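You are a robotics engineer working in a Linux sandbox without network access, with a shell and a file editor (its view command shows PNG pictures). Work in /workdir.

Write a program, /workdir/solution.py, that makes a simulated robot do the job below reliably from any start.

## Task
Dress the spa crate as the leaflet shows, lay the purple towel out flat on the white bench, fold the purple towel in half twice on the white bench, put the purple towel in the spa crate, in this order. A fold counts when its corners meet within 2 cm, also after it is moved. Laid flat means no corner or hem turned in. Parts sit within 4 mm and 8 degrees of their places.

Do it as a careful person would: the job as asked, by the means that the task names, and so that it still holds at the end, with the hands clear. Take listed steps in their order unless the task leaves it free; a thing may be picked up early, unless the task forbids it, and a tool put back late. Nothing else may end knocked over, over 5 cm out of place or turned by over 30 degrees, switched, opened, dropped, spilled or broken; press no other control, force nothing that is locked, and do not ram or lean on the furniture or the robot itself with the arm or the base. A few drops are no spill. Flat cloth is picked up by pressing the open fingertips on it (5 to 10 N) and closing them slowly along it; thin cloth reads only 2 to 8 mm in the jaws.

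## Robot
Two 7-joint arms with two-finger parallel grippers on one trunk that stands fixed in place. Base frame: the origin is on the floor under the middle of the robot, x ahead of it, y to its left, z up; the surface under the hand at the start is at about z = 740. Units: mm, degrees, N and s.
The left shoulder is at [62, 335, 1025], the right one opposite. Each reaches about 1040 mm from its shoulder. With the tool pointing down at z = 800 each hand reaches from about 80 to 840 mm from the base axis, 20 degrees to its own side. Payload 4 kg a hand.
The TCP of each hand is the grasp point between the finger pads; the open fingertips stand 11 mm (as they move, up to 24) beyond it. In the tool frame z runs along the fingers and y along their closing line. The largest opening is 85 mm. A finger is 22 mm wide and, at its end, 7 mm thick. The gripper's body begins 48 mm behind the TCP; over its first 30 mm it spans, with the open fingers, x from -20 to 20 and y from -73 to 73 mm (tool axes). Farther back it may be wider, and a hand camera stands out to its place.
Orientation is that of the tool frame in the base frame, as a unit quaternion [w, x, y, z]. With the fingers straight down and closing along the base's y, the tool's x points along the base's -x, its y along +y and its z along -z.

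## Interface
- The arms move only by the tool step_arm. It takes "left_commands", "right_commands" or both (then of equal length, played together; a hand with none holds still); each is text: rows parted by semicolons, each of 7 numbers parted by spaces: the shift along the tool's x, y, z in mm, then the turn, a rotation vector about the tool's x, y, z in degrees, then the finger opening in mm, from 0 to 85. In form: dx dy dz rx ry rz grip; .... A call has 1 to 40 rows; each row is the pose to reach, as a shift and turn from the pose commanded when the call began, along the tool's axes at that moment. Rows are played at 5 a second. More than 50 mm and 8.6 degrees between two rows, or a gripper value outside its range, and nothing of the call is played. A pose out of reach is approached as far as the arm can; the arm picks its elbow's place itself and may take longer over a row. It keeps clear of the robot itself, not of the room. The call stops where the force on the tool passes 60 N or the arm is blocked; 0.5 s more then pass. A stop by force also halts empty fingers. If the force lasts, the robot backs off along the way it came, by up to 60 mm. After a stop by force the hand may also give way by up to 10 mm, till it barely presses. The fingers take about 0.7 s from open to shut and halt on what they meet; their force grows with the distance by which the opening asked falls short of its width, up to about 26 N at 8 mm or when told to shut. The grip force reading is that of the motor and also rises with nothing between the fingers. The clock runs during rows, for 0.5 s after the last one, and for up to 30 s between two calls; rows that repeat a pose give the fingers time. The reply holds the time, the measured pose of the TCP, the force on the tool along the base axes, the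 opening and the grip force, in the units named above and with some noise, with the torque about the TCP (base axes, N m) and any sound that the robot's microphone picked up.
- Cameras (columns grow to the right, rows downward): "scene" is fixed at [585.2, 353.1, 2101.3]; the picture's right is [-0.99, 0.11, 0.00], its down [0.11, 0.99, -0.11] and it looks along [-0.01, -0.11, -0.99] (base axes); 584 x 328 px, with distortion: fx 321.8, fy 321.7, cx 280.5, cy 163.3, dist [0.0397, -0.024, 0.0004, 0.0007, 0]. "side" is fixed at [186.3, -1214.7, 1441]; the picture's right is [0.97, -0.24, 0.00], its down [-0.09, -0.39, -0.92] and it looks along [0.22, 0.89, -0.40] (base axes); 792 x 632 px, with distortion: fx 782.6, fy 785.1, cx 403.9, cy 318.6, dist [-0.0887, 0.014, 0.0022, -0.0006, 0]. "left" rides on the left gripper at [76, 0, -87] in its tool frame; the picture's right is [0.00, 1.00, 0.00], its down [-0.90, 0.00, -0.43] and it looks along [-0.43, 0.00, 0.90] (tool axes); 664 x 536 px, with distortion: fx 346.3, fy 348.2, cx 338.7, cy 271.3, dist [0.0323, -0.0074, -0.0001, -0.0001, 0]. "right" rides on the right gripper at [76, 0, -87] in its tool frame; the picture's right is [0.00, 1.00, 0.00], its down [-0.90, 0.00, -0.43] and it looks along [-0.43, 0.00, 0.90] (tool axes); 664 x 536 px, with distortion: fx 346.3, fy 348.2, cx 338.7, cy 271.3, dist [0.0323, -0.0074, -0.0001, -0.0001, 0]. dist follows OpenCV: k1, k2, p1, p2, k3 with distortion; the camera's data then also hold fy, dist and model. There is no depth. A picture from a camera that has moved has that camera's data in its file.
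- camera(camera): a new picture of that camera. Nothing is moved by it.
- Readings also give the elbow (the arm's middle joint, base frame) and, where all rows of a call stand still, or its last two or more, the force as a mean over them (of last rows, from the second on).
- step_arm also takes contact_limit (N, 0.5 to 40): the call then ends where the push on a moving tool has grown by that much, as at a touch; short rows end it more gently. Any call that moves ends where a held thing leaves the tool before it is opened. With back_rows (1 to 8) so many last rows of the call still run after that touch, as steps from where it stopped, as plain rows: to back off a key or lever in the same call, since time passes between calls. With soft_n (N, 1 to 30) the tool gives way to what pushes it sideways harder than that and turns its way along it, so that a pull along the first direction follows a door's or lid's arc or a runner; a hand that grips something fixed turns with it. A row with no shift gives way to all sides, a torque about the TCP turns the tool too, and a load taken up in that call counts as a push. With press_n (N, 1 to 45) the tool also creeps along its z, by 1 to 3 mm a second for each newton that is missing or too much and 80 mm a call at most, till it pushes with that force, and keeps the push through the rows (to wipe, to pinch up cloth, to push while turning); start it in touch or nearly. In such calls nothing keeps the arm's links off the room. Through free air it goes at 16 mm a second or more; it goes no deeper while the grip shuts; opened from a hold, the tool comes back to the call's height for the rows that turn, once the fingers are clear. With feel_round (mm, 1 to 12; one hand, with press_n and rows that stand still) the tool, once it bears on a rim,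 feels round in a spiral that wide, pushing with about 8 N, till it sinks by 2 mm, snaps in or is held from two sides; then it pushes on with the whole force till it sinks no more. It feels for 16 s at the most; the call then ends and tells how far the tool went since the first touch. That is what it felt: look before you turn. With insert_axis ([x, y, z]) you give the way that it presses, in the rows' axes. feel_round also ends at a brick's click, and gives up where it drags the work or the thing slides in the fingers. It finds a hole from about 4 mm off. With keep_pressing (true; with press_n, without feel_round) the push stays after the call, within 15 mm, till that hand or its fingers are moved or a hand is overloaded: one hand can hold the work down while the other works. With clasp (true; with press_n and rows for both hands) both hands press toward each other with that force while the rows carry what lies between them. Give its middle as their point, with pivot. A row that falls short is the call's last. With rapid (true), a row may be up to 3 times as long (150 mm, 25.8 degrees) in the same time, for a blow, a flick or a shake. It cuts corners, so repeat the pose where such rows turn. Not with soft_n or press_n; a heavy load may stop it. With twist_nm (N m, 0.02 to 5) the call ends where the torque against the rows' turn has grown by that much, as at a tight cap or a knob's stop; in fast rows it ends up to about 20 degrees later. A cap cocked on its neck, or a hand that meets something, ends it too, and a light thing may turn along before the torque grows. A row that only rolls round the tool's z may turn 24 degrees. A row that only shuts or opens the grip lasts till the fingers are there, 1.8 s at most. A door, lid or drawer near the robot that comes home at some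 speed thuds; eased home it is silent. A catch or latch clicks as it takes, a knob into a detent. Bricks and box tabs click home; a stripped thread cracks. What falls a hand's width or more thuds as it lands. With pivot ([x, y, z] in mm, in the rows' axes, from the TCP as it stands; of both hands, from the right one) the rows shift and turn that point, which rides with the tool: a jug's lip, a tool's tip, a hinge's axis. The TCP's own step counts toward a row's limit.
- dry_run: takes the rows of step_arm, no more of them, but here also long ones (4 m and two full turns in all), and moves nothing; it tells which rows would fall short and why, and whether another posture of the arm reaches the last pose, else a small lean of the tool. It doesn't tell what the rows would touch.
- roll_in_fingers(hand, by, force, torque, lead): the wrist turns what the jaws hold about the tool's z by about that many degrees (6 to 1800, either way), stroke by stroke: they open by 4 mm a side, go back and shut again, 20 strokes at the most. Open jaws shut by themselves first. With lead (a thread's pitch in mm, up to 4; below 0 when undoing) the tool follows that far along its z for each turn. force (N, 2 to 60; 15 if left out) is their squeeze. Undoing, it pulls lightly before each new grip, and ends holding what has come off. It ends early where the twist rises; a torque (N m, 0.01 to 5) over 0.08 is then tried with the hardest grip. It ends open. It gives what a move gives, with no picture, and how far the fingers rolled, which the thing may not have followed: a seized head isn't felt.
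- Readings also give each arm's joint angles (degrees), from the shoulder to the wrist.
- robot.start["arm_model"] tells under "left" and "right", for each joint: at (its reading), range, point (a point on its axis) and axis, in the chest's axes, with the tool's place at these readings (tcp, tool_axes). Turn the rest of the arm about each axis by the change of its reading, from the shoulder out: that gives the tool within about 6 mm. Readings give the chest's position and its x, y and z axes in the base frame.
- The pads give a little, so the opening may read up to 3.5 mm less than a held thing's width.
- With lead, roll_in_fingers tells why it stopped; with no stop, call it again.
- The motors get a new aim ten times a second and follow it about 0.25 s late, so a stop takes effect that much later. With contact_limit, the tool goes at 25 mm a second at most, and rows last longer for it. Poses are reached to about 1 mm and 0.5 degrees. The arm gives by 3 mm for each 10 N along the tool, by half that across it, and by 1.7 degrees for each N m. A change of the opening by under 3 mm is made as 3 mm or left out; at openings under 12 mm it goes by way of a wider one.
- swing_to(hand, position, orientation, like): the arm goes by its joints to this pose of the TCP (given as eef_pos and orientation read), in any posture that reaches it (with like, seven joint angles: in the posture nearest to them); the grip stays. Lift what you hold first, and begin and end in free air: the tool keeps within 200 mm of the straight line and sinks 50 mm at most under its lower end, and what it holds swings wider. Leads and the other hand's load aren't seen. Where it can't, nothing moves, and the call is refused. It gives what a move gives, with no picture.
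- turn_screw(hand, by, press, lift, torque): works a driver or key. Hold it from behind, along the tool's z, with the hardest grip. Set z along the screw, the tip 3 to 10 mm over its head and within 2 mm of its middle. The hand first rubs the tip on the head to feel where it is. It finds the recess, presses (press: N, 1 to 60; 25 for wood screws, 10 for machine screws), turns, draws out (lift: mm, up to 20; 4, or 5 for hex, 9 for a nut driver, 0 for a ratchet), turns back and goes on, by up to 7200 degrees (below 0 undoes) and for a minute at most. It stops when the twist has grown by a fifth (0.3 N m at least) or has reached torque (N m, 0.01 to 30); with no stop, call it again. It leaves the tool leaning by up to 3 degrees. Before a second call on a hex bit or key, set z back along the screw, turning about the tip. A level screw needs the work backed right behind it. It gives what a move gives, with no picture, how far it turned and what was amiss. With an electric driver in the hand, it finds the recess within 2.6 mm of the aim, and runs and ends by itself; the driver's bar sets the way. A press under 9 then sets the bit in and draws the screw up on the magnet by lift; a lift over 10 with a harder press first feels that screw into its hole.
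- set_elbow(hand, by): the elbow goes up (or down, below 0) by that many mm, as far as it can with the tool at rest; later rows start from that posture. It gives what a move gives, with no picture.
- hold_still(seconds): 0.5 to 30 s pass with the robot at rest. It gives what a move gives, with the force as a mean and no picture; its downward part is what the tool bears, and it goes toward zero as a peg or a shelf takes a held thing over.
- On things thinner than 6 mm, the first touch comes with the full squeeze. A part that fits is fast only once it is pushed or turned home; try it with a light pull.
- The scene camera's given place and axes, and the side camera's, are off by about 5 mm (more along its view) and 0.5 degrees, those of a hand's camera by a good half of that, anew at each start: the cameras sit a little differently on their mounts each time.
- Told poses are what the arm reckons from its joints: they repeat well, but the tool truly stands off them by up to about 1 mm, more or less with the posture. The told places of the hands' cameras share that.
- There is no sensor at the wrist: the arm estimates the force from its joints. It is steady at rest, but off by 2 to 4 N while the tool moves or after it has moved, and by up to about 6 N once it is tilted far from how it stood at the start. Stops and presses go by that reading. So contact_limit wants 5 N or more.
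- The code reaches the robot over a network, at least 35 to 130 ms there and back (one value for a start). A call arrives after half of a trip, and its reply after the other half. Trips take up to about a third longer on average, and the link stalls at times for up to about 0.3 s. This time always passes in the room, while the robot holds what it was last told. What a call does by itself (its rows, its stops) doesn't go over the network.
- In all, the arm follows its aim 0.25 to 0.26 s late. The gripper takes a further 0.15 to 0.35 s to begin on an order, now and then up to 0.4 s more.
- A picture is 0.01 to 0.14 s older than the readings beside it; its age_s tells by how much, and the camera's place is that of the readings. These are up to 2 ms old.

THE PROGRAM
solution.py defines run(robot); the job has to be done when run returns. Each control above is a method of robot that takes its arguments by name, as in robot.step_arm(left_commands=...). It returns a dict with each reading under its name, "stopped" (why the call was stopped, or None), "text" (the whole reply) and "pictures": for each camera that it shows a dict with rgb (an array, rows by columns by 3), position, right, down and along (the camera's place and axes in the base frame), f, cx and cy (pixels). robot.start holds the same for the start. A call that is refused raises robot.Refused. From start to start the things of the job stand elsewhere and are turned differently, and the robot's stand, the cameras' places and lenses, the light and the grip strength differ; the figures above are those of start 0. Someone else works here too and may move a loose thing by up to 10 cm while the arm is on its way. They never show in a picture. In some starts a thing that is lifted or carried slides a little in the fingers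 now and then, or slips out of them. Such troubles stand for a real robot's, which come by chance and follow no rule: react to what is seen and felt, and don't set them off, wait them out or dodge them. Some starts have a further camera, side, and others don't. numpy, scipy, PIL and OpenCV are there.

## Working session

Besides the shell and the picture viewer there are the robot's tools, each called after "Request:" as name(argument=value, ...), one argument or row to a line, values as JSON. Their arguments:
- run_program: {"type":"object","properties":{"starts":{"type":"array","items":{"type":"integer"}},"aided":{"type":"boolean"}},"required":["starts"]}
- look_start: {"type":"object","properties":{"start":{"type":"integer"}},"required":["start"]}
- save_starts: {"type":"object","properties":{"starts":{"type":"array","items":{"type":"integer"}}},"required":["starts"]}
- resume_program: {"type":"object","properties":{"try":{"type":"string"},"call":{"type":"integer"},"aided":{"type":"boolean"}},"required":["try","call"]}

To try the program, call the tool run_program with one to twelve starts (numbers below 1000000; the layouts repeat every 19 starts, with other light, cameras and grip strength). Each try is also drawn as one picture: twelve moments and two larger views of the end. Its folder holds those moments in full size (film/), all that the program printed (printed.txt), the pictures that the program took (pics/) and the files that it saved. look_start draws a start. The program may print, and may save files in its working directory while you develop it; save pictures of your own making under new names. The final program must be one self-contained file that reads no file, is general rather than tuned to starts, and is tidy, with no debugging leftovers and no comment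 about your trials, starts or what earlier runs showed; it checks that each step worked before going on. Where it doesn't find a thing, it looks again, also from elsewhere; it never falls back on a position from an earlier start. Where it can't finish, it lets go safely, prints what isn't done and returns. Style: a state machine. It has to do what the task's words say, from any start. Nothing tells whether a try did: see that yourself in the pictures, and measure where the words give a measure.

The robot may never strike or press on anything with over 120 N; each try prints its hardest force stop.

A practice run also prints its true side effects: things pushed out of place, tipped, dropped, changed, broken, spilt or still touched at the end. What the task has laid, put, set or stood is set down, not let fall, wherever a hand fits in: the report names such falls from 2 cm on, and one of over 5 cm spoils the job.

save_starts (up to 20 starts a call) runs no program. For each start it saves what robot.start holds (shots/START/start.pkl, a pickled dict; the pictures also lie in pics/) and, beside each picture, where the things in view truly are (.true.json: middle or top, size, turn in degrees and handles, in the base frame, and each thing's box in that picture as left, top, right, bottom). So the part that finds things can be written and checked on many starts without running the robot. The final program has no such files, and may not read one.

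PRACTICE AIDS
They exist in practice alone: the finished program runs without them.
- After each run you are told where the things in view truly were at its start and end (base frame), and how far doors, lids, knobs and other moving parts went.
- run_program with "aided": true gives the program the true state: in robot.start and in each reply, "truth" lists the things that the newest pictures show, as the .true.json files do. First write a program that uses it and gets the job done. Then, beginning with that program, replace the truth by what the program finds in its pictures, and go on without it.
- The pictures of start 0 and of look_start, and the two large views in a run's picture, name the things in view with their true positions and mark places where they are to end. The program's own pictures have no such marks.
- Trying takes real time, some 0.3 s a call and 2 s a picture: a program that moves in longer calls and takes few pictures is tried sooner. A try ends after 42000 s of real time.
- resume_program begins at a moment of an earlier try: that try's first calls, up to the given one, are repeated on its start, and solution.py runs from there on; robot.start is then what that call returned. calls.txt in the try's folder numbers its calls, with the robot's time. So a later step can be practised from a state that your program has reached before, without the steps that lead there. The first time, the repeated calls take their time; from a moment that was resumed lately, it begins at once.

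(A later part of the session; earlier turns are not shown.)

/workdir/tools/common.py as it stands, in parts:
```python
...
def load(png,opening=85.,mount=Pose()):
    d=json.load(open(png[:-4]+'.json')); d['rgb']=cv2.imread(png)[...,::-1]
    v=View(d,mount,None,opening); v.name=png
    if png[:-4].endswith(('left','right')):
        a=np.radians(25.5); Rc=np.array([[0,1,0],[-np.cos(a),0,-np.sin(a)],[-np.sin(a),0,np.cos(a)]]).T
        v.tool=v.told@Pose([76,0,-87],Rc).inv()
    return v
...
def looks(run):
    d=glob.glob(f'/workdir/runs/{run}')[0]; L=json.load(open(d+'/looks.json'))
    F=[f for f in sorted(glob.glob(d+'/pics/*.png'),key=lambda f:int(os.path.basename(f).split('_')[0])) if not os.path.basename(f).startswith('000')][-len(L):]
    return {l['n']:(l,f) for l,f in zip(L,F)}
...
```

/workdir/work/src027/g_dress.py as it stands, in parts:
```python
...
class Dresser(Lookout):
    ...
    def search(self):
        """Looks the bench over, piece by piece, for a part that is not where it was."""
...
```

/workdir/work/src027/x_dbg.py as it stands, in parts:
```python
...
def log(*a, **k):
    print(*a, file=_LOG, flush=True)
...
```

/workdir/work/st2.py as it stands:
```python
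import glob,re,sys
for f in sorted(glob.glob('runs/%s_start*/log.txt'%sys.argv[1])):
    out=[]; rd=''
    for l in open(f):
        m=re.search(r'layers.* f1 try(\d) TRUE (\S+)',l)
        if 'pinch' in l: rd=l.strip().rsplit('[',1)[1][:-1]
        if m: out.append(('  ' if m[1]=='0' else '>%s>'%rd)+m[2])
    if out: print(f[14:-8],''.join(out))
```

Request:
run_program(
  starts=[1,4,3,5,6,8,9,12,14,19,20,26],
  aided=true,
)

```text
start 1: the program ran to its end; ended at 803 s after 322 calls; force stops 0; side effects: none; picture: runs/028_start1/film.png
truly, at the start (base frame, mm): spa crate middle [498.0, 94.0, 758.0], turned 95.0 degrees; citrus lotion bottle middle [818.0, -87.0, 795.0], turned 10.0 degrees; bath salts jar middle [661.0, -314.0, 774.0], turned -65.0 degrees; guest soap middle [423.0, -134.0, 779.0], turned 36.0 degrees; red votive candle middle [723.0, -12.0, 765.0], turned 146.0 degrees; yellow clip bow middle [450.0, -218.0, 761.0], turned -7.0 degrees; purple towel middle [600.0, 444.0, 760.0], its own corners [[485.0, 409.0, 745.0], [581.0, 363.0, 746.0], [748.0, 367.0, 748.0], [516.0, 456.0, 783.0]], 28% lying open; white bench top [588.0, 190.0, 740.0], turned -90.0 degrees; spa crate top [496.0, 124.0, 745.0], turned 95.0 degrees; tulle frill middle [339.0, -638.0, 971.0]; tulle frill middle [337.0, -670.0, 975.0]; lilac gift bag back handle middle [545.0, -727.0, 1002.0], turned -91.0 degrees; lilac gift bag front handle middle [510.0, -736.0, 997.0], turned -89.0 degrees; fern gift bag back handle middle [317.0, -650.0, 1009.0], turned -90.0 degrees; peony gift bag back handle middle [472.0, -755.0, 1022.0], turned -92.0 degrees; bottle cap middle [442.0, -730.0, 914.0], turned -80.0 degrees
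truly, at the end (base frame, mm): spa crate middle [498.0, 94.0, 758.0], turned 95.0 degrees; citrus lotion bottle middle [818.0, -87.0, 795.0], turned 10.0 degrees; bath salts jar middle [661.0, -314.0, 774.0], turned -65.0 degrees; guest soap middle [423.0, -134.0, 779.0], turned 36.0 degrees; red votive candle middle [723.0, -12.0, 765.0], turned 146.0 degrees; yellow clip bow middle [450.0, -218.0, 761.0], turned -7.0 degrees; purple towel middle [341.0, 522.0, 750.0], its own corners [[311.0, 570.0, 743.0], [253.0, 739.0, 768.0], [485.0, 433.0, 743.0], [259.0, 292.0, 756.0]], 45% lying open; white bench top [588.0, 190.0, 740.0], turned -90.0 degrees; spa crate top [496.0, 124.0, 745.0], turned 95.0 degrees

start 4: the program ran to its end; ended at 807 s after 338 calls; force stops 0; side effects: none; picture: runs/028_start4/film.png
truly, at the start (base frame, mm): spa crate middle [501.0, 67.0, 758.0], turned -89.0 degrees; citrus lotion bottle middle [596.0, -131.0, 803.0], turned 123.0 degrees; bath salts jar middle [412.0, -246.0, 774.0], turned 99.0 degrees; guest soap middle [803.0, -233.0, 774.0], turned -106.0 degrees; red votive candle middle [790.0, -160.0, 760.0], turned 89.0 degrees; yellow clip bow middle [766.0, -312.0, 753.0], turned 151.0 degrees; purple towel middle [608.0, 366.0, 762.0], its own corners [[510.0, 312.0, 746.0], [622.0, 290.0, 743.0], [737.0, 286.0, 746.0], [544.0, 382.0, 783.0]], 27% lying open; white bench top [588.0, 190.0, 740.0], turned -90.0 degrees; spa crate top [501.0, 37.0, 745.0], turned -89.0 degrees; tulle frill middle [339.0, -638.0, 971.0]; lilac gift bag back handle middle [545.0, -727.0, 1002.0], turned -91.0 degrees; fern gift bag back handle middle [317.0, -650.0, 1009.0], turned -90.0 degrees; tulle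 frill middle [337.0, -670.0, 975.0]; lilac gift bag front handle middle [510.0, -736.0, 997.0], turned -89.0 degrees; peony gift bag back handle middle [472.0, -755.0, 1022.0], turned -92.0 degrees; lilac gift bow middle [492.0, -754.0, 1000.0], turned -89.0 degrees
truly, at the end (base frame, mm): spa crate middle [501.0, 67.0, 758.0], turned -89.0 degrees; citrus lotion bottle middle [596.0, -131.0, 803.0], turned 123.0 degrees; bath salts jar middle [412.0, -246.0, 774.0], turned 99.0 degrees; guest soap middle [803.0, -233.0, 774.0], turned -106.0 degrees; red votive candle middle [790.0, -160.0, 760.0], turned 89.0 degrees; yellow clip bow middle [766.0, -312.0, 753.0], turned 151.0 degrees; purple towel middle [343.0, 447.0, 746.0], its own corners [[435.0, 601.0, 743.0], [414.0, 671.0, 743.0], [438.0, 256.0, 748.0], [288.0, 228.0, 748.0]], 60% lying open; white bench top [588.0, 190.0, 740.0], turned -90.0 degrees; spa crate top [501.0, 37.0, 745.0], turned -89.0 degrees; tulle frill middle [339.0, -638.0, 971.0]; fern gift bag back handle middle [317.0, -650.0, 1009.0], turned -90.0 degrees; fern gift bag front handle middle [271.0, -655.0, 1003.0], turned -88.0 degrees; bottle cap middle [294.0, -616.0, 914.0], turned -83.0 degrees; tulle frill middle [337.0, -670.0, 975.0]; fern gift bow middle [253.0, -659.0, 986.0], turned -88.0 degrees; lilac gift bag back handle middle [545.0, -727.0, 1002.0], turned -91.0 degrees

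start 3: the program ran to its end; ended at 772 s after 350 calls; force stops 0; side effects: none; picture: runs/028_start3/film.png
truly, at the start (base frame, mm): spa crate middle [651.0, 79.0, 758.0], turned 90.0 degrees; citrus lotion bottle middle [755.0, -160.0, 795.0], turned 143.0 degrees; bath salts jar middle [494.0, -299.0, 763.0], turned 7.0 degrees; guest soap middle [390.0, 45.0, 774.0], turned -88.0 degrees; red votive candle middle [713.0, -283.0, 765.0], turned 96.0 degrees; yellow clip bow middle [446.0, -121.0, 761.0], turned -153.0 degrees; purple towel middle [633.0, 405.0, 759.0], its own corners [[519.0, 386.0, 745.0], [604.0, 336.0, 744.0], [734.0, 266.0, 743.0], [549.0, 428.0, 800.0]], 29% lying open; white bench top [588.0, 190.0, 740.0], turned -90.0 degrees; spa crate top [651.0, 109.0, 745.0], turned 90.0 degrees; spa goods board middle [492.0, -172.0, 753.0], turned -80.0 degrees
truly, at the end (base frame, mm): spa crate middle [651.0, 79.0, 758.0], turned 90.0 degrees; citrus lotion bottle middle [755.0, -160.0, 795.0], turned 143.0 degrees; bath salts jar middle [494.0, -299.0, 763.0], turned 7.0 degrees; guest soap middle [390.0, 45.0, 774.0], turned -88.0 degrees; red votive candle middle [713.0, -283.0, 765.0], turned 96.0 degrees; yellow clip bow middle [446.0, -121.0, 761.0], turned -153.0 degrees; purple towel middle [657.0, 110.0, 759.0], its own corners [[547.0, 163.0, 754.0], [565.0, 182.0, 760.0], [553.0, 162.0, 748.0], [546.0, 155.0, 750.0]], 26% lying open; white bench top [588.0, 190.0, 740.0], turned -90.0 degrees; spa crate top [651.0, 109.0, 745.0], turned 90.0 degrees; tulle frill middle [339.0, -638.0, 971.0]; fern gift bag back handle middle [317.0, -650.0, 1009.0], turned -90.0 degrees; fern gift bag front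 handle middle [271.0, -655.0, 1003.0], turned -88.0 degrees; bottle cap middle [294.0, -616.0, 914.0], turned -83.0 degrees; tulle frill middle [338.0, -669.0, 975.0]; spa crate leaflet middle [902.0, 210.0, 873.0], turned -90.0 degrees; fern gift bow middle [253.0, -659.0, 986.0], turned -88.0 degrees

start 5: the program ran to its end; ended at 791 s after 364 calls; force stops 0; side effects: none; picture: runs/028_start5/film.png
truly, at the start (base frame, mm): spa crate middle [538.0, 99.0, 758.0], turned -170.0 degrees; citrus lotion bottle middle [817.0, -119.0, 795.0], turned -86.0 degrees; bath salts jar middle [507.0, -303.0, 774.0], turned -117.0 degrees; guest soap middle [748.0, -211.0, 753.0], turned 119.0 degrees; red votive candle middle [599.0, -242.0, 773.0], turned 50.0 degrees; yellow clip bow middle [410.0, -170.0, 753.0], turned -28.0 degrees; purple towel middle [524.0, 422.0, 761.0], its own corners [[434.0, 364.0, 745.0], [543.0, 347.0, 746.0], [653.0, 344.0, 746.0], [454.0, 388.0, 809.0]], 27% lying open; white bench top [588.0, 190.0, 740.0], turned -90.0 degrees; spa crate top [508.0, 94.0, 745.0], turned -170.0 degrees; spa goods board middle [574.0, -174.0, 753.0], turned -90.0 degrees; spa crate leaflet middle [842.0, 230.0, 873.0], turned -88.0 degrees
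truly, at the end (base frame, mm): spa crate middle [538.0, 99.0, 758.0], turned -170.0 degrees; citrus lotion bottle middle [817.0, -119.0, 795.0], turned -86.0 degrees; bath salts jar middle [507.0, -303.0, 774.0], turned -117.0 degrees; guest soap middle [748.0, -211.0, 753.0], turned 119.0 degrees; red votive candle middle [599.0, -242.0, 773.0], turned 50.0 degrees; yellow clip bow middle [410.0, -170.0, 753.0], turned -28.0 degrees; purple towel middle [495.0, 114.0, 762.0], its own corners [[480.0, -13.0, 752.0], [475.0, -13.0, 758.0], [449.0, 60.0, 749.0], [487.0, -5.0, 748.0]], 25% lying open; white bench top [588.0, 190.0, 740.0], turned -90.0 degrees; spa crate top [508.0, 94.0, 745.0], turned -170.0 degrees; spa goods board middle [574.0, -174.0, 753.0], turned -90.0 degrees; tulle frill middle [339.0, -638.0, 971.0]; fern gift bag back handle middle [317.0, -650.0, 1009.0], turned -90.0 degrees; fern gift bag front handle middle [271.0, -655.0, 1003.0], turned -88.0 degrees; bottle cap middle [294.0, -616.0, 914.0], turned -83.0 degrees; tulle frill middle [338.0, -669.0, 975.0]; fern gift bow middle [253.0, -659.0, 986.0], turned -88.0 degrees

start 6: the program ran to its end; ended at 802 s after 371 calls; force stops 0; side effects: guest towel is still touched; picture: runs/028_start6/film.png
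truly, at the start (base frame, mm): spa crate middle [567.0, 72.0, 758.0], turned 86.0 degrees; citrus lotion bottle middle [577.0, -231.0, 803.0], turned 145.0 degrees; bath salts jar middle [707.0, -215.0, 782.0], turned -74.0 degrees; guest soap middle [717.0, -339.0, 774.0], turned 52.0 degrees; red votive candle middle [496.0, -279.0, 765.0], turned -77.0 degrees; yellow clip bow middle [828.0, -115.0, 753.0], turned 54.0 degrees; purple towel middle [601.0, 453.0, 761.0], its own corners [[499.0, 402.0, 745.0], [607.0, 373.0, 747.0], [726.0, 360.0, 747.0], [523.0, 429.0, 789.0]], 28% lying open; white bench top [588.0, 190.0, 740.0], turned -90.0 degrees; spa crate top [570.0, 102.0, 745.0], turned 86.0 degrees; tulle frill middle [339.0, -638.0, 971.0]; tulle frill middle [338.0, -669.0, 975.0]; fern gift bag back handle middle [317.0, -650.0, 1009.0], turned -90.0 degrees; lilac gift bag back handle middle [545.0, -727.0, 1002.0], turned -91.0 degrees; peony gift bag back handle middle [472.0, -755.0, 1022.0], turned -92.0 degrees; lilac gift bag front handle middle [510.0, -736.0, 997.0], turned -89.0 degrees; lilac gift bow middle [492.0, -754.0, 1000.0], turned -89.0 degrees
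truly, at the end (base frame, mm): spa crate middle [567.0, 72.0, 758.0], turned 86.0 degrees; citrus lotion bottle middle [577.0, -231.0, 803.0], turned 145.0 degrees; bath salts jar middle [707.0, -215.0, 782.0], turned -74.0 degrees; guest soap middle [717.0, -339.0, 774.0], turned 52.0 degrees; red votive candle middle [496.0, -279.0, 765.0], turned -77.0 degrees; yellow clip bow middle [828.0, -115.0, 753.0], turned 54.0 degrees; purple towel middle [500.0, 513.0, 752.0], its own corners [[575.0, 578.0, 772.0], [544.0, 598.0, 748.0], [544.0, 581.0, 752.0], [547.0, 578.0, 749.0]], 27% lying open; white bench top [588.0, 190.0, 740.0], turned -90.0 degrees; spa crate top [570.0, 102.0, 745.0], turned 86.0 degrees; tulle frill middle [339.0, -638.0, 971.0]; fern gift bag back handle middle [317.0, -650.0, 1009.0], turned -90.0 degrees; fern gift bag front handle middle [271.0, -655.0, 1003.0], turned -88.0 degrees; bottle cap middle [294.0, -616.0, 914.0], turned -83.0 degrees; tulle frill middle [338.0, -669.0, 975.0]; fern gift bow middle [253.0, -659.0, 986.0], turned -88.0 degrees; lilac gift bag back handle middle [545.0, -727.0, 1002.0], turned -91.0 degrees

start 8: the program ran to its end; ended at 813 s after 365 calls; force stops 0; side effects: guest towel is still touched; picture: runs/028_start8/film.png
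truly, at the start (base frame, mm): spa crate middle [499.0, 97.0, 758.0], turned -168.0 degrees; citrus lotion bottle middle [772.0, -220.0, 795.0], turned -117.0 degrees; bath salts jar middle [371.0, -160.0, 774.0], turned -128.0 degrees; guest soap middle [643.0, -95.0, 774.0], turned -12.0 degrees; red votive candle middle [587.0, -321.0, 760.0], turned -7.0 degrees; yellow clip bow middle [669.0, -173.0, 761.0], turned 85.0 degrees; purple towel middle [621.0, 445.0, 760.0], its own corners [[511.0, 452.0, 743.0], [581.0, 376.0, 747.0], [682.0, 303.0, 743.0], [550.0, 483.0, 803.0]], 26% lying open; white bench top [588.0, 190.0, 740.0], turned -90.0 degrees; spa crate top [469.0, 91.0, 745.0], turned -168.0 degrees; tulle frill middle [339.0, -638.0, 971.0]; lilac gift bag back handle middle [545.0, -727.0, 1002.0], turned -91.0 degrees; lilac gift bag front handle middle [510.0, -736.0, 997.0], turned -89.0 degrees; tulle frill middle [337.0, -670.0, 975.0]; fern gift bag back handle middle [317.0, -650.0, 1009.0], turned -90.0 degrees; peony gift bag back handle middle [472.0, -755.0, 1022.0], turned -92.0 degrees; lilac gift bow middle [492.0, -754.0, 1000.0], turned -89.0 degrees
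truly, at the end (base frame, mm): spa crate middle [499.0, 97.0, 758.0], turned -168.0 degrees; citrus lotion bottle middle [772.0, -220.0, 795.0], turned -117.0 degrees; bath salts jar middle [371.0, -160.0, 774.0], turned -128.0 degrees; guest soap middle [643.0, -95.0, 774.0], turned -12.0 degrees; red votive candle middle [587.0, -321.0, 760.0], turned -7.0 degrees; yellow clip bow middle [669.0, -173.0, 761.0], turned 85.0 degrees; purple towel middle [387.0, 512.0, 753.0], its own corners [[596.0, 550.0, 743.0], [456.0, 631.0, 748.0], [448.0, 431.0, 755.0], [289.0, 330.0, 819.0]], 60% lying open; white bench top [588.0, 190.0, 740.0], turned -90.0 degrees; spa crate top [469.0, 91.0, 745.0], turned -168.0 degrees; tulle frill middle [339.0, -638.0, 971.0]; fern gift bag back handle middle [317.0, -650.0, 1009.0], turned -90.0 degrees; fern gift bag front handle middle [271.0, -655.0, 1003.0], turned -88.0 degrees; tulle frill middle [337.0, -670.0, 975.0]; fern gift bow middle [253.0, -659.0, 986.0], turned -88.0 degrees; lilac gift bag back handle middle [545.0, -727.0, 1002.0], turned -91.0 degrees; lilac gift bag front handle middle [510.0, -736.0, 997.0], turned -89.0 degrees

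start 9: the program ran to its end; ended at 804 s after 362 calls; force stops 0; side effects: guest towel is still touched; picture: runs/028_start9/film.png
truly, at the start (base frame, mm): spa crate middle [583.0, 104.0, 758.0], turned -162.0 degrees; citrus lotion bottle middle [582.0, -335.0, 795.0], turned 45.0 degrees; bath salts jar middle [307.0, -133.0, 774.0], turned 136.0 degrees; guest soap middle [487.0, -143.0, 782.0], turned 59.0 degrees; red votive candle middle [796.0, -135.0, 765.0], turned 148.0 degrees; yellow clip bow middle [658.0, -160.0, 761.0], turned -77.0 degrees; purple towel middle [612.0, 439.0, 762.0], its own corners [[518.0, 379.0, 745.0], [625.0, 362.0, 745.0], [746.0, 364.0, 743.0], [544.0, 397.0, 800.0]], 26% lying open; white bench top [588.0, 190.0, 740.0], turned -90.0 degrees; spa crate top [554.0, 95.0, 745.0], turned -162.0 degrees; spa goods board middle [588.0, -163.0, 753.0], turned -91.0 degrees
truly, at the end (base frame, mm): spa crate middle [583.0, 104.0, 758.0], turned -162.0 degrees; citrus lotion bottle middle [582.0, -335.0, 795.0], turned 45.0 degrees; bath salts jar middle [307.0, -133.0, 774.0], turned 136.0 degrees; guest soap middle [487.0, -143.0, 782.0], turned 59.0 degrees; red votive candle middle [796.0, -135.0, 765.0], turned 148.0 degrees; yellow clip bow middle [658.0, -160.0, 761.0], turned -77.0 degrees; purple towel middle [531.0, 562.0, 754.0], its own corners [[561.0, 633.0, 760.0], [575.0, 629.0, 785.0], [568.0, 627.0, 755.0], [568.0, 627.0, 749.0]], 25% lying open; white bench top [588.0, 190.0, 740.0], turned -90.0 degrees; spa crate top [554.0, 95.0, 745.0], turned -162.0 degrees; tulle frill middle [339.0, -638.0, 971.0]; fern gift bag back handle middle [317.0, -650.0, 1009.0], turned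 -90.0 degrees; fern gift bag front handle middle [271.0, -655.0, 1003.0], turned -88.0 degrees; tulle frill middle [337.0, -670.0, 975.0]; fern gift bow middle [253.0, -659.0, 986.0], turned -88.0 degrees; lilac gift bag back handle middle [545.0, -727.0, 1002.0], turned -91.0 degrees; peony gift bag back handle middle [472.0, -755.0, 1022.0], turned -92.0 degrees

start 12: the program ran to its end; ended at 787 s after 328 calls; force stops 0; side effects: none; picture: runs/028_start12/film.png
truly, at the start (base frame, mm): spa crate middle [474.0, 116.0, 758.0], turned 59.0 degrees; citrus lotion bottle middle [769.0, -174.0, 795.0], turned 90.0 degrees; bath salts jar middle [677.0, -153.0, 763.0], turned 117.0 degrees; guest soap middle [593.0, -124.0, 782.0], turned 52.0 degrees; red votive candle middle [479.0, -295.0, 769.0], turned -53.0 degrees; yellow clip bow middle [382.0, -235.0, 758.0], turned 96.0 degrees; purple towel middle [629.0, 426.0, 762.0], its own corners [[527.0, 391.0, 743.0], [626.0, 349.0, 743.0], [750.0, 329.0, 748.0], [553.0, 424.0, 796.0]], 27% lying open; white bench top [588.0, 190.0, 740.0], turned -90.0 degrees; spa crate top [490.0, 142.0, 745.0], turned 59.0 degrees; tulle frill middle [339.0, -638.0, 971.0]; lilac gift bag back handle middle [545.0, -727.0, 1002.0], turned -91.0 degrees; tulle frill middle [337.0, -670.0, 975.0]; lilac gift bag front handle middle [510.0, -736.0, 997.0], turned -89.0 degrees; fern gift bag back handle middle [317.0, -650.0, 1009.0], turned -90.0 degrees; peony gift bag back handle middle [472.0, -755.0, 1022.0], turned -92.0 degrees; lilac gift bow middle [492.0, -754.0, 1000.0], turned -89.0 degrees
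truly, at the end (base frame, mm): spa crate middle [474.0, 116.0, 758.0], turned 59.0 degrees; citrus lotion bottle middle [769.0, -174.0, 795.0], turned 90.0 degrees; bath salts jar middle [677.0, -153.0, 763.0], turned 117.0 degrees; guest soap middle [593.0, -124.0, 782.0], turned 52.0 degrees; red votive candle middle [479.0, -295.0, 769.0], turned -53.0 degrees; yellow clip bow middle [382.0, -235.0, 758.0], turned 96.0 degrees; purple towel middle [496.0, 146.0, 758.0], its own corners [[442.0, 231.0, 752.0], [452.0, 236.0, 748.0], [445.0, 251.0, 761.0], [430.0, 239.0, 748.0]], 27% lying open; white bench top [588.0, 190.0, 740.0], turned -90.0 degrees; spa crate top [490.0, 142.0, 745.0], turned 59.0 degrees; tulle frill middle [339.0, -638.0, 971.0]; fern gift bag back handle middle [317.0, -650.0, 1009.0], turned -90.0 degrees; fern gift bag front handle middle [271.0, -655.0, 1003.0], turned -88.0 degrees; bottle cap middle [294.0, -616.0, 914.0], turned -83.0 degrees; tulle frill middle [337.0, -670.0, 975.0]; fern gift bow middle [253.0, -659.0, 986.0], turned -88.0 degrees; lilac gift bag back handle middle [545.0, -727.0, 1002.0], turned -91.0 degrees

start 14: the program ran to its end; ended at 814 s after 374 calls; force stops 0; side effects: guest towel is still touched; picture: runs/028_start14/film.png
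truly, at the start (base frame, mm): spa crate middle [576.0, 109.0, 758.0], turned -113.0 degrees; citrus lotion bottle middle [344.0, -47.0, 795.0], turned 90.0 degrees; bath salts jar middle [626.0, -197.0, 782.0], turned -70.0 degrees; guest soap middle [528.0, -132.0, 782.0], turned 77.0 degrees; red votive candle middle [829.0, -180.0, 765.0], turned -45.0 degrees; yellow clip bow middle [418.0, -224.0, 753.0], turned 14.0 degrees; purple towel middle [558.0, 421.0, 761.0], its own corners [[448.0, 383.0, 745.0], [545.0, 341.0, 745.0], [692.0, 325.0, 743.0], [469.0, 436.0, 799.0]], 27% lying open; white bench top [588.0, 190.0, 740.0], turned -90.0 degrees; spa crate top [564.0, 81.0, 745.0], turned -113.0 degrees; spa goods board middle [583.0, -180.0, 753.0], turned -90.0 degrees
truly, at the end (base frame, mm): spa crate middle [576.0, 109.0, 758.0], turned -113.0 degrees; citrus lotion bottle middle [344.0, -47.0, 795.0], turned 90.0 degrees; bath salts jar middle [626.0, -197.0, 782.0], turned -70.0 degrees; guest soap middle [528.0, -132.0, 782.0], turned 77.0 degrees; red votive candle middle [829.0, -180.0, 765.0], turned -45.0 degrees; yellow clip bow middle [418.0, -224.0, 753.0], turned 14.0 degrees; purple towel middle [499.0, 566.0, 757.0], its own corners [[542.0, 642.0, 746.0], [536.0, 647.0, 750.0], [471.0, 613.0, 743.0], [528.0, 657.0, 742.0]], 24% lying open; white bench top [588.0, 190.0, 740.0], turned -90.0 degrees; spa crate top [564.0, 81.0, 745.0], turned -113.0 degrees; tulle frill middle [339.0, -638.0, 971.0]; fern gift bag back handle middle [317.0, -650.0, 1009.0], turned -90.0 degrees; fern gift bag front handle middle [271.0, -655.0, 1003.0], turned -88.0 degrees; bottle cap middle [294.0, -616.0, 914.0], turned -83.0 degrees; tulle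 frill middle [338.0, -669.0, 975.0]; fern gift bow middle [253.0, -659.0, 986.0], turned -88.0 degrees; clear cap middle [300.0, -691.0, 934.0], turned -85.0 degrees

start 19: the program ran to its end; ended at 709 s after 304 calls; force stops 0; side effects: none; picture: runs/028_start19/film.png
truly, at the start (base frame, mm): spa crate middle [465.0, 143.0, 758.0], turned 110.0 degrees; citrus lotion bottle middle [389.0, -158.0, 795.0], turned -134.0 degrees; bath salts jar middle [537.0, -316.0, 774.0], turned -156.0 degrees; guest soap middle [604.0, -182.0, 782.0], turned -92.0 degrees; red votive candle middle [814.0, -5.0, 765.0], turned 92.0 degrees; yellow clip bow middle [713.0, -162.0, 761.0], turned 162.0 degrees; purple towel middle [573.0, 425.0, 761.0], its own corners [[469.0, 380.0, 745.0], [573.0, 347.0, 745.0], [685.0, 325.0, 746.0], [488.0, 408.0, 794.0]], 28% lying open; white bench top [588.0, 190.0, 740.0], turned -90.0 degrees; spa crate top [455.0, 171.0, 745.0], turned 110.0 degrees; spa goods board middle [635.0, -180.0, 753.0], turned -94.0 degrees; spa crate leaflet middle [875.0, 261.0, 873.0], turned -84.0 degrees
truly, at the end (base frame, mm): spa crate middle [465.0, 142.0, 758.0], turned 110.0 degrees; citrus lotion bottle middle [412.0, 17.0, 803.0], turned 179.0 degrees; bath salts jar middle [470.0, 38.0, 782.0], turned -83.0 degrees; guest soap middle [527.0, 61.0, 782.0], turned -70.0 degrees; red votive candle middle [585.0, 80.0, 773.0], turned 126.0 degrees; yellow clip bow middle [517.0, 253.0, 759.0], turned 86.0 degrees; purple towel middle [573.0, 425.0, 761.0], its own corners [[469.0, 380.0, 745.0], [573.0, 347.0, 745.0], [685.0, 325.0, 746.0], [488.0, 408.0, 794.0]], 28% lying open; white bench top [588.0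, 190.0, 740.0], turned -90.0 degrees; spa crate top [455.0, 171.0, 745.0], turned 110.0 degrees

start 20: the program ran to its end; ended at 712 s after 385 calls; force stops 0; side effects: none; picture: runs/028_start20/film.png
truly, at the start (base frame, mm): spa crate middle [498.0, 94.0, 758.0], turned 95.0 degrees; citrus lotion bottle middle [818.0, -87.0, 795.0], turned 10.0 degrees; bath salts jar middle [661.0, -314.0, 774.0], turned -65.0 degrees; guest soap middle [423.0, -134.0, 779.0], turned 36.0 degrees; red votive candle middle [723.0, -12.0, 765.0], turned 146.0 degrees; yellow clip bow middle [450.0, -218.0, 761.0], turned -7.0 degrees; purple towel middle [600.0, 444.0, 760.0], its own corners [[485.0, 409.0, 745.0], [581.0, 363.0, 746.0], [748.0, 367.0, 748.0], [516.0, 456.0, 783.0]], 28% lying open; white bench top [588.0, 190.0, 740.0], turned -90.0 degrees; spa crate top [496.0, 124.0, 745.0], turned 95.0 degrees; tulle frill middle [339.0, -638.0, 971.0]; tulle frill middle [337.0, -670.0, 975.0]; lilac gift bag back handle middle [545.0, -727.0, 1002.0], turned -91.0 degrees; lilac gift bag front handle middle [510.0, -736.0, 997.0], turned -89.0 degrees; fern gift bag back handle middle [317.0, -650.0, 1009.0], turned -90.0 degrees; peony gift bag back handle middle [472.0, -755.0, 1022.0], turned -92.0 degrees; lilac gift bow middle [492.0, -754.0, 1000.0], turned -89.0 degrees
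truly, at the end (base frame, mm): spa crate middle [499.0, 92.0, 758.0], turned 95.0 degrees; citrus lotion bottle middle [417.0, -15.0, 803.0], turned -21.0 degrees; bath salts jar middle [477.0, -10.0, 782.0], turned 6.0 degrees; guest soap middle [539.0, -4.0, 782.0], turned 95.0 degrees; red votive candle middle [600.0, 3.0, 773.0], turned 125.0 degrees; yellow clip bow middle [406.0, -301.0, 754.0], turned -29.0 degrees; purple towel middle [600.0, 444.0, 760.0], its own corners [[485.0, 409.0, 745.0], [581.0, 363.0, 746.0], [748.0, 367.0, 748.0], [516.0, 456.0, 783.0]], 28% lying open; white bench top [588.0, 190.0, 740.0], turned -90.0 degrees; spa crate top [496.0, 122.0, 745.0], turned 95.0 degrees; spa goods board middle [553.0, -172.0, 753.0], turned -93.0 degrees; tulle frill middle [339.0, -638.0, 971.0]; bottle cap middle [294.0, -616.0, 914.0], turned -83.0 degrees; fern gift bag back handle middle [317.0, -650.0, 1009.0], turned -90.0 degrees; tulle frill middle [337.0, -670.0, 975.0]; shower gel bottle middle [294.0, -616.0, 837.0], turned -83.0 degrees; fern gift bag front handle middle [271.0, -655.0, 1003.0], turned -88.0 degrees

start 26: the program ran to its end; ended at 716 s after 332 calls; force stops 0; side effects: none; picture: runs/028_start26/film.png
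truly, at the start (base frame, mm): spa crate middle [532.0, 115.0, 758.0], turned 174.0 degrees; citrus lotion bottle middle [837.0, -261.0, 795.0], turned 25.0 degrees; bath salts jar middle [485.0, -171.0, 782.0], turned 45.0 degrees; guest soap middle [596.0, -172.0, 782.0], turned 60.0 degrees; red votive candle middle [521.0, -319.0, 760.0], turned 6.0 degrees; yellow clip bow middle [399.0, -246.0, 757.0], turned -130.0 degrees; purple towel middle [641.0, 438.0, 761.0], its own corners [[529.0, 401.0, 746.0], [618.0, 361.0, 745.0], [731.0, 317.0, 744.0], [563.0, 440.0, 800.0]], 27% lying open; white bench top [588.0, 190.0, 740.0], turned -90.0 degrees; spa crate top [501.0, 118.0, 745.0], turned 174.0 degrees; spa goods board middle [541.0, -202.0, 753.0], turned -84.0 degrees
truly, at the end (base frame, mm): spa crate middle [532.0, 116.0, 758.0], turned 174.0 degrees; citrus lotion bottle middle [620.0, 13.0, 803.0], turned -87.0 degrees; bath salts jar middle [628.0, 74.0, 782.0], turned -91.0 degrees; guest soap middle [634.0, 136.0, 782.0], turned -6.0 degrees; red votive candle middle [642.0, 197.0, 773.0], turned 77.0 degrees; yellow clip bow middle [397.0, -239.0, 757.0], turned -131.0 degrees; purple towel middle [641.0, 438.0, 761.0], its own corners [[529.0, 401.0, 746.0], [618.0, 361.0, 745.0], [731.0, 317.0, 744.0], [563.0, 440.0, 800.0]], 27% lying open; white bench top [588.0, 190.0, 740.0], turned -90.0 degrees; spa crate top [502.0, 119.0, 745.0], turned 174.0 degrees; spa goods board middle [542.0, -202.0, 753.0], turned -84.0 degrees
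```

```bash
cd /workdir && ls runs | grep 028 | wc -l; for s in 19 20 26; do echo "== $s"; awk '/PROVOKE/{on=1} on' runs/028_start$s/log.txt | grep -v "crate \[\|follow\|step_arm\|swing_to\|RESULT\|^bring\|^check_part" | sed 's/ #[0-9]* t=[0-9]* real=[0-9]*//; s/ hold \[[^]]*\]//; s/    pose \[[^]]*\] [a-z]* err \[[^]]*\]/p/; s/ open [0-9]*//; s/ merit / m/' | tr '\n' '|' | sed 's/  */ /g; s/ |/|/g' | cut -c1-1500; echo; done
```

```text
12
== 19
PROVOKE part|recover candle|search candle|p dz 164 dx 0 0.9 BAD|inspect candle|p dz 180 dx 0 0.2 BAD|nudge candle|inspect candle|p dz 179 dx 0 0.5 BAD|take candle left m152 seat True lean 30|recover candle|search candle|p dz 180 dx 0 0.3 BAD|inspect candle|p dz 180 dx 0 0.3 BAD|take candle left m163 seat True lean 38|seat candle|inspect soap|p dz 0 dx 179 0.2|take soap right m214 seat True lean 0|seat soap|inspect bow|p dz 1 dx 1 0.3|take bow right m183 seat False lean 5 [615. -20. 753.]|set_down bow|inspect bow|p dz 1 dx 1 0.1|take bow right m185 seat True lean 50|seat bow|PROVOKE bow|inspect bow|p dz 162 dx 176 0.5 BAD|nudge bow|inspect bow|p dz 162 dx 178 0.6 BAD|nudge bow|inspect bow|p dz 162 dx 178 0.6 BAD|nudge bow|inspect bow|p dz 162 dx 177 0.6 BAD|nudge bow|inspect bow|p dz 162 dx 176 0.7 BAD|nudge bow|inspect bow|p dz 162 dx 179 0.7 BAD|nudge bow|inspect bow|p dz 162 dx 178 0.7 BAD|nudge bow| File "solution.py", line 1602, in nudge| self.count("freeing the " + self.part.name, 6)| ~~~~~~~~~~^^^^^^^^^^^^^^^^^^^^^^^^^^^^^^^^^^^^| File "solution.py", line 1439, in count| raise GiveUp("%s failed %d times" % (what, limit))|<run_path>.GiveUp: freeing the bow failed 6 times||END t=709|

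== 20
PROVOKE part|recover jar|search jar|p dz 1 dx 0 0.2|p dz 0 dx 0 0.1 BAD|p dz 0 dx 0 0.3 BAD|p dz 22 dx 10 0.5 BAD|inspect jar|p dz 0 dx 0 0.6|p dz 0 dx 0 0.2 BAD|p dz 21 dx 11 0.5 BAD|take jar left m195 seat True lean 33|seat jar|inspect bottle|p dz 0 dx 0 0.2|take bottle right m199 seat True lean 30|seat bottle|inspect candle|p dz 0 dx 0 0.3|take candle right m191 seat True lean 30|seat candle|inspect soap|p dz 23 dx 10 0.5 BAD|take soap left m210 seat True lean 10|seat soap|inspect bow|p dz 0 dx 0 0.2|take bow right m175 seat False lean 20 [300. -20. 753.]|set_down bow|inspect bow|p dz 1 dx 1 0.3|take bow right m177 seat True lean 45|inspect bow|p dz 0 dx 0 0.3|take bow right m176 seat True lean 45|inspect bow|p dz 1 dx 1 0.4|take bow right m177 seat True lean 45|inspect bow|p dz 0 dx 0 0.3|take bow right m175 seat True lean 45|inspect bow|p dz 0 dx 0 0.4|take bow right m175 seat True lean 45|inspect bow|p dz 1 dx 1 0.3|take bow right m176 seat True lean 45|inspect bow|p dz 1 dx 1 0.3|take bow right m176 seat True lean 45|inspect bow|p dz 1 dx 1 0.3|take bow right m176 seat True lean 45|inspect bow|p dz 0 dx 0 0.4|take bow right m176 seat True lean 45|inspect bow|p dz 0 dx 0 0.3|take bow right m176 seat True lean 45|seat bow|PROVOKE bow|inspect bow|p dz 2 dx 2 0.5|take bow left m180 seat False lean 0 [720. 190. 753.]|set_down bow|inspect bow|p dz 1 dx 1 0.2|take bow right m182 seat True lean 50|seat bow|PROVOKE bow|inspect bow|p dz 113 dx 166 1.8 BAD|p dz 113 dx 166 1.7 BAD

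== 26
PROVOKE part|recover jar|search jar|p dz 180 dx 0 0.2 BAD|inspect jar|p dz 180 dx 0 0.2 BAD|take jar right m192 seat True lean 33|seat jar|inspect bottle|p dz 0 dx 0 0.2|take bottle right m200 seat True lean 37|recover bottle|search bottle|p dz 3 dx 0 0.6|inspect bottle|p dz 0 dx 0 0.3|take bottle right m123 seat False lean 40 [ 755. -125. 760.]|set_down bottle|inspect bottle|p dz 0 dx 0 0.3|take bottle left m193 seat True lean 60|seat bottle|inspect candle|p dz 0 dx 0 0.3|p dz 11 dx 1 0.4 BAD|take candle right m183 seat True lean 30|seat candle|inspect soap|p dz 0 dx 0 0.2|take soap right m189 seat True lean 30|seat soap|put_back soap|inspect soap|p dz 0 dx 0 0.1|p dz 11 dx 0 0.4 BAD|take soap left m198 seat True lean 23|seat soap|inspect bow|p dz 11 dx 0 0.4 BAD|nudge bow|inspect bow|p dz 12 dx 0 0.5 BAD|nudge bow|inspect bow|p dz 11 dx 1 0.5 BAD|nudge bow|inspect bow|p dz 11 dx 3 0.6 BAD|nudge bow|inspect bow|p dz 11 dx 2 0.6 BAD|nudge bow|inspect bow|p dz 11 dx 3 0.6 BAD|nudge bow|inspect bow|p dz 11 dx 3 0.5 BAD|nudge bow| File "solution.py", line 1602, in nudge| self.count("freeing the " + self.part.name, 6)| ~~~~~~~~~~^^^^^^^^^^^^^^^^^^^^^^^^^^^^^^^^^^^^| File "solution.py", line 1439, in count| raise GiveUp("%s failed %d times" % (what, limit))|<run_path>.GiveUp: freeing the bow failed 6 times||END t=716|
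```

```bash
cd /workdir && for s in 19 26; do grep -A2 "^nudge.*bow" runs/028_start$s/log.txt | grep -v "^--\|^inspect" | head -4 | cut -c1-150; done; n=$(grep "^nudge.*bow" runs/028_start26/log.txt | head -1 | sed 's/nudge #\([0-9]*\).*/\1/'); grep -v "^#" runs/028_start26/calls.txt | awk -v n=$n '$1+0>=n+1 && $1+0<=n+5' | cut -c1-130; grep -A3 "^take.*bow right.*seat True lean 45" runs/028_start20/log.txt | head -4 | cut -c1-170; tail -12 runs/028_start20/log.txt | grep -v RESULT | cut -c1-100 | tail -3;  python - <<'E'
import json
for s in (19,26):
    L=json.load(open(f'runs/028_start{s}/looks.json')); print([tuple(int(x) for x in l['truth']['yellow clip bow']['centre'])+(l['truth']['yellow clip bow']['tilt'],) for l in L[-14::2]])
E
```

```text
nudge #243 t=524 real=1155 bow 
    #246 step_arm row 13 (left hand): touch by as much as wa [] [] ('l', [507.6, 253.1, 800.4], [-0.1, -1.9, 0.7], 0.0)
nudge #253 t=551 real=1233 bow 
    #257 step_arm row 14 (left hand): touch by as much as wa [] [] ('l', [510.4, 253.6, 799.6], [-0.5, -0.4, 0.4], 0.0)
nudge #272 t=553 real=1248 bow 
    #275 step_arm row 13 (left hand): touch by as much as wa [] [] ('l', [396.9, -246.3, 793.6], [0.1, 2.0, 0.8], 0.0)
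nudge #282 t=579 real=1317 bow 
    #285 step_arm row 14 (left hand): touch by as much as wa [] [] ('l', [397.2, -245.6, 794.2], [1.4, 1.4, 2.8], 0.0)
273 555.6 s step_arm
274 560.6 s step_arm
275 563.8 s step_arm
276 565.8 s step_arm
277 567.6 s step_arm
take #188 t=374 real=803 bow right merit 177 seat True lean 45 open 85 hold [-0.   8.9  1.6] 
    follow #190 bow from err [-1.1  1.1 -0. ] dz 1 dx 1 -> err [-1.4  1.8  0. ] dz 0 dx 0
    #192 step_arm row 7 (right hand): touch by as much as wa [] [] ('r', [302.1, -20.8, 782.1], [-1.4, -0.5, 0.8], 85.2)
inspect #193 t=381 real=818 bow 
<run_path>.GiveUp: placing the bow failed 14 times

END t=712
[(510, 254, 759, 82), (511, 254, 759, 82), (512, 253, 759, 82), (513, 254, 759, 82), (514, 253, 759, 82), (515, 254, 759, 82), (517, 253, 759, 82)]
[(399, -246, 757, 91), (399, -245, 757, 92), (398, -245, 757, 91), (398, -242, 757, 91), (398, -242, 757, 91), (398, -241, 757, 91), (397, -239, 757, 91)]
```

```bash
cd /workdir && cat > work/st3.py <<'E'
import glob,re,sys,numpy as np
P=r'PACK (\d+) +(\S+),(\S+) (\S+),(\S+) (\S+),(\S+) z'
R={}
for f in sorted(glob.glob('runs/%s_start*/log.txt'%sys.argv[1])):
    last=None; var=None; held=''
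    for l in open(f):
        m=re.search(P,l)
        if l.startswith('VAR'): var=l.split()[1]; before=last
        if 'HELD' in l: held=l.split('HELD')[1].strip()
        if 'LOST' in l and var: R.setdefault(var,[]).append(f[14:-8]+' LOST'); var=None
        if m:
            last=np.array(m.groups(),int)
            if var and 'see' in l:
                d=last[1:]-before[1:]; R.setdefault(var,[]).append('%2s %2d>%2d  %+3d,%+3d %+3d,%+3d %+3d,%+3d'%(f[14:-8],before[0],last[0],*d)+('  | '+held if len(sys.argv)>2 else '')); var=None
for k in sorted(R): print('VAR',k); print('\n'.join(R[k]))
E
python work/st3.py 028 h; python work/st2.py 028
```

```text
VAR 0
12 17>19   -1,+11  -4, +7  -2, +9  | 19,-40,5 12,-33,11 16,-32,35 -24,-42,51
14 13>31  +17,-30 +23,-12 +26, -7  | 22,-13,7 12,-15,-9 6,-25,-16 12,-42,26
14 124>125   -2, +2  -1, +1  +0, +2  | 87,53,-187 2,-18,1 11,-40,-1 18,-35,8
14 113>112   -1, -8  -1, -2  +0, -2  | 86,46,-195 2,-12,-1 13,-42,1 16,-31,8
 3 24>21   +1, +1  -2, -4  +2, -4  | 22,-31,-19 14,-30,2 15,-32,16 -2,-40,45
 3 24>18   +2, -4  -3, -1  -2, +6  | 6,-30,3 7,-20,2 8,-24,7 -13,-40,43
 5 17>23   +3,+11  -1, +9  -1,+12  | 17,-21,-1 17,-28,3 16,-38,13 -5,-41,55
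 5 16>17   +2, +4  +1, +1  -2, +2  | 15,-27,-7 15,-24,3 14,-30,13 2,-39,55
 6 16>17   +8, +8  +9, +8 +16,+14  | 19,-29,-1 6,-27,15 3,-27,24 -7,-38,43
 8 37>28   -7, +0 -11, +3 -12, +2  | 6,-13,-1 14,-28,6 9,-25,35 -10,-39,40
 9 25>34   +3,+41  +1,+39  +0,+40  | 17,-22,-7 20,-30,33 6,-41,47 -11,-34,43
 9 28>15   -1,+16  -5,+19  -9,+25  | 6,-25,2 13,-32,12 6,-27,49 -7,-36,38
VAR 1
14 LOST
14 LOST
14 LOST
14 LOST
14 LOST
14 LOST
 3 22>24   -7, -2  -7, -3  -3, +2  | 5,-10,-4 3,6,5 4,7,11 1,-12,38
 3 21>28   +7, +9  +6,+11 +10,+18  | 6,1,-3 4,11,1 4,11,8 4,-13,38
 5 36>28   -7,-10 -13, -9 -13, -5  | 20,-13,1 4,9,5 5,-1,6 3,-1,39
 5 17>119  -15,+103 -11,+102  -8,+106  | 78,-68,-176 4,9,8 4,2,11 2,-5,29
6 LOST
6 LOST
6 LOST
6 LOST
 8 16>16   +9, +9  +8, +9  +7,+13  | 3,11,8 3,6,26 2,8,33 2,-9,36
 8 30>26   -2, -1  +2, +3  +2, +7  | 11,16,8 4,5,6 2,6,35 1,-11,35
 9 30>17  -10,-31  -8,-34  -8,-31  | 13,-11,-9 3,-4,7 2,-4,31 -2,-9,32
9 LOST
9 LOST
9 LOST
VAR 2
14 43>127  +76,+33 +80,+35 +77,+42  | 128,51,-194 4,-9,0 3,-25,4 0,-21,43
14 120>120   +5, -6  +2, -5  +5,-13  | 64,83,-215 2,4,0 6,-26,9 10,-23,15
 3  9>17   +0, +1  -2, +8  +2,+17  | 2,-15,1 5,-14,7 5,-22,22 1,-17,47
 3 23>21   +7, -3  +4, -5  +4, -4  | 7,-20,5 7,-5,3 7,-10,8 -1,-26,45
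 3 41>26  -12,-29 -11,-31 -12,-30  | 4,-4,2 6,-0,5 6,-4,10 1,-22,48
 5 35>18   +3,-18  +3,-19  +1,-21  | 6,-27,8 7,-13,1 7,-18,14 5,-23,55
 5 119>79  +13,-42 +13,-38  +9,-39  | 78,-68,-176 4,9,8 4,2,11 2,-5,29
 8 19>29   +5, -5  +4,-11  +8,-15  | 5,3,3 4,-11,7 6,-9,12 5,-18,50
 8 29>34   +2,+36  +0,+41  -1,+43  | 5,-1,-2 5,-7,8 2,2,27 2,-16,46
 9  8>12   -5, +1  -8, +3  -7, -2  | 6,-17,-1 6,-24,14 5,-23,21 -3,-20,47
 9 19>28   +4, -1  +4, -2  +7, -8  | 5,-15,4 5,-22,17 6,-23,46 -4,-25,41
VAR 3
12 17>17   +1, -5  +0, -7  +3, -9  | 19,-40,5 12,-33,11 16,-32,35 -24,-42,51
14 127>123  -14,+20 -15,+23 -14,+24  | 63,43,-179 4,-33,1 20,-52,1 22,-50,17
14 125>112  -18,+12 -22,+15 -25,+17  | 78,35,-192 3,-28,-2 22,-56,-2 24,-49,11
 3 22>23   -3, +1  -5, -1  -1, -6  | 18,-41,8 28,-38,8 25,-40,35 11,-46,44
 3 22>22   +0, +4  -4, +1  -2, +3  | 13,-47,0 12,-34,4 14,-37,10 -22,-52,42
 3 26>33   +1, -2  +4, -4  +6, -8  | 4,-4,2 6,-0,5 6,-4,10 1,-22,48
 5 10>13   +5, +0  +8, +0 +11, +1  | 18,-46,4 20,-37,3 22,-45,28 -4,-43,50
 5 18>16   +0, -1  -3, +1  -3, +1  | 27,-47,7 29,-38,13 23,-47,24 -3,-56,54
 8 31>35   -1,-10  -3,-12  -3,-11  | 12,-27,-3 19,-40,3 9,-37,29 -22,-51,46
 8 29>43   +6,+12  +9, +9  +7, +4  | 13,-26,-6 19,-41,16 7,-38,43 -26,-51,43
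 9 13>23   +7,-10  +5,-12  +7,-11  | 22,-44,5 27,-46,13 12,-48,40 -17,-51,47
 9 31>27   -1, +4  -3, +5  -4, +3  | 21,-29,8 23,-43,23 -0,-50,43 -26,-49,31
1   -22,-10>3.5>-0,-11  -10,+2
12   -24,-8>4.0>-6,-7  -13,-1>5.0>-14,-2>5.9>-13,+0
14   +5,-4>5.9>+6,-6  -6,+4
3   +1,-6  -4,+3
4   +10,-27>4.0>-1,-13  -4,+2  +22,-17>4.0>+11,-7>4.0>-10,-9  +1,-0
5   -14,-18>4.1>+5,-5  +3,-2>4.3>-11,+6>3.6>-7,+6
6   +15,-11>4.3>-2,-3>7.9>-22,-5>6.3>-23,-7>5.9>-17,-8>4.3>-19,-8  -20,-10>4.3>-10,-8>4.0>-4,-11  -8,-1
8   -6,-9  +3,-3
9   +4,-6  +5,+5>3.2>+4,+5>2.8>+8,-2
```

```bash
cd /workdir && for s in 1 4 6; do echo "== $s"; grep -h "^hang\|^spread\|^fold_\|^start_over\|layers.* f2\|LOST\|  see\|  pinch\|^lay_out" runs/028_start$s/log.txt | awk '/^fold_across|^start_over/{on=1} on' | sed 's/ #[0-9]*//; s/ real=[0-9]*//; s/  pinch \[.*\] \[/r[/; s/ box \[[^]]*\]//; s/ T [-0-9, ]* open.*//; s/ z \[[^]]*\]//; s/undererr.*proud/proud/; s/LOST at .*in \([a-z_]*\).\]/LOST \1/; s/ doubt/ d/; s/\[.c[0-9]@.*\]//' | tr '\n' '|' | sed 's/  */ /g; s/ *| */|/g' | cut -c1-900; echo; done; grep -h PROBE runs/028_start{3,9,12}/log.txt | cut -c3- | head -14
```

```text
== 1
fold_across t=327|r[8.0]|layers f2 try0 TRUE +2,-10 +2,+1 -19,+6 max 26 proud +21,-3 true +22,-0|start_over t=353|see a0.288 d inf []|hang t=357|r[6.7]|LOST catch [6.4, 84.8]|see a0.173 d inf []|hang t=416|r[0.0]|r[0.0]|r[0.0]|r[4.0]|lay_out t=493|see a0.506 d 2.9|spread t=520|r[5.1, 4.5]|see a0.601 d 1.6|spread t=566|r[48.3, 47.7]|LOST pinch [48.3, 47.7]|see a0.608 d 1.6|spread t=598|r[48.3, 47.7]|LOST pinch [48.3, 47.7]|see a0.608 d 1.6|spread t=628|r[48.3, 47.7]|LOST pinch [48.3, 47.7]|see a0.608 d 1.6|spread t=658|hang t=658|r[2.4]|LOST check_hold [0.0, 47.7]|see a0.623 d 1.4|spread t=680|hang t=680|r[7.7]|lay_out t=786|

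== 4
fold_across t=349|r[5.3]|layers f2 try0 TRUE -1,-4 +6,-16 -18,-13 max 24 proud +24,+13 true +23,+13|start_over t=373|see a0.266 d inf []|hang t=376|r[4.0]|lay_out t=412|see a0.700 d 1.0|spread t=443|r[4.0, 3.3]|LOST check_hold [4.0, 0.0]|see a0.339 d inf []|hang t=486|r[0.0]|r[0.0]|r[3.3]|lay_out t=545|see a0.743 d 0.6|spread t=573|r[4.0, 3.3]|see a1.017 d 0.3|fold_lengthwise t=616|r[3.3, 4.0]|r[4.0]|r[4.0]|see a0.509 STRIP far +1,-0 near -10,-9|fold_across t=702|r[7.6]|layers f2 try0 TRUE -1,-0 -8,-5 -20,-11 max 23 proud +21,+9 true +20,+11|start_over t=726|see a0.266 d inf []|hang t=729|r[3.6]|lay_out t=779|see a0.614 d 0.4|

== 6
start_over t=356|see a0.515 d 0.5|hang t=360|r[4.3]|lay_out t=404|see a0.497 d 0.6|spread t=430|r[7.3, 9.2]|see a0.544 d 0.5|spread t=473|r[9.9, 6.3]|see a0.568 d 0.5|spread t=515|r[4.0, 4.0]|see a1.017 d 0.5|fold_lengthwise t=559|r[2.6, 2.6]|r[4.3]|r[4.0]|see a0.536 STRIP far -8,-1 near -5,-11|fold_across t=651|r[10.9]|layers f2 try0 TRUE -2,-8 +5,-10 -8,-2 max 16 proud +13,-0 true +13,+2|see a0.276 PACK 16 -8,-2 -10,+6 -2,-8|r[14.5]|see a0.270 PACK 17 -0,+6 -1,+14 +14,+6|r[8.9]|LOST check_hold [8.9, 48.5]|see a0.278 PACK 22 -2,-1 -8,+9 +10,-4|r[10.6]|LOST check_hold [10.6, 48.5]|see a0.281 PACK 25 -2,-2 -8,+10 +12,-5|r[9.6]|LOST check_hold [9.6, 48.5]|see a0.283 PACK 29 -3,+2 -10,+13 +13,-5|r[9.9]|LOST check_hold [9.9, 48.5]|

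PROBE ref 20.5 y -14.8 margins [-10  -6   7   6] d -11.6 margins [-1  0 12 12]
PROBE ref 18.8 y -7.4 margins [-7  7 14  3] d -12.0 margins [1 4 9 6]
PROBE ref 16.0 y -10.0 margins [-11   3   7  -8] d -10.5 margins [2 3 6 4]
PROBE ref 17.0 y -10.0 margins [-6  7 11  0] d -11.9 margins [ 0 -4  0  4]
PROBE ref 15.9 y -7.3 margins [ 2 11 13  0] d -11.9 margins [-1 -2 -1  2]
PROBE ref 17.1 y -9.1 margins [-5  9 10 -5] d -12.2 margins [0 2 4 5]
PROBE ref 19.5 y -12.1 margins [-5  4 10  1] d -14.4 margins [ 0  0  5 10]
PROBE ref 15.4 y -4.0 margins [-14   7  13   5] d -9.2 margins [-15   0   6  14]
PROBE ref 15.1 y -7.3 margins [  2   9   7 -10] d -11.4 margins [-3 -3  1  3]
PROBE ref 17.7 y -2.7 margins [ 9  9 15  2] d -8.9 margins [7 9 9 0]
PROBE ref 23.3 y -13.4 margins [12  0  3 -9] d -15.9 margins [9 9 7 1]
PROBE ref 15.9 y -6.4 margins [-19  10  13  -1] d -5.3 margins [-14  17  15   6]
PROBE ref 14.9 y -4.5 margins [15  8  9 -2] d -4.9 margins [16 13 12  7]
PROBE ref 14.5 y -9.5 margins [  6  -2  -2 -17] d -10.1 margins [ 3  4  2 -2]
```

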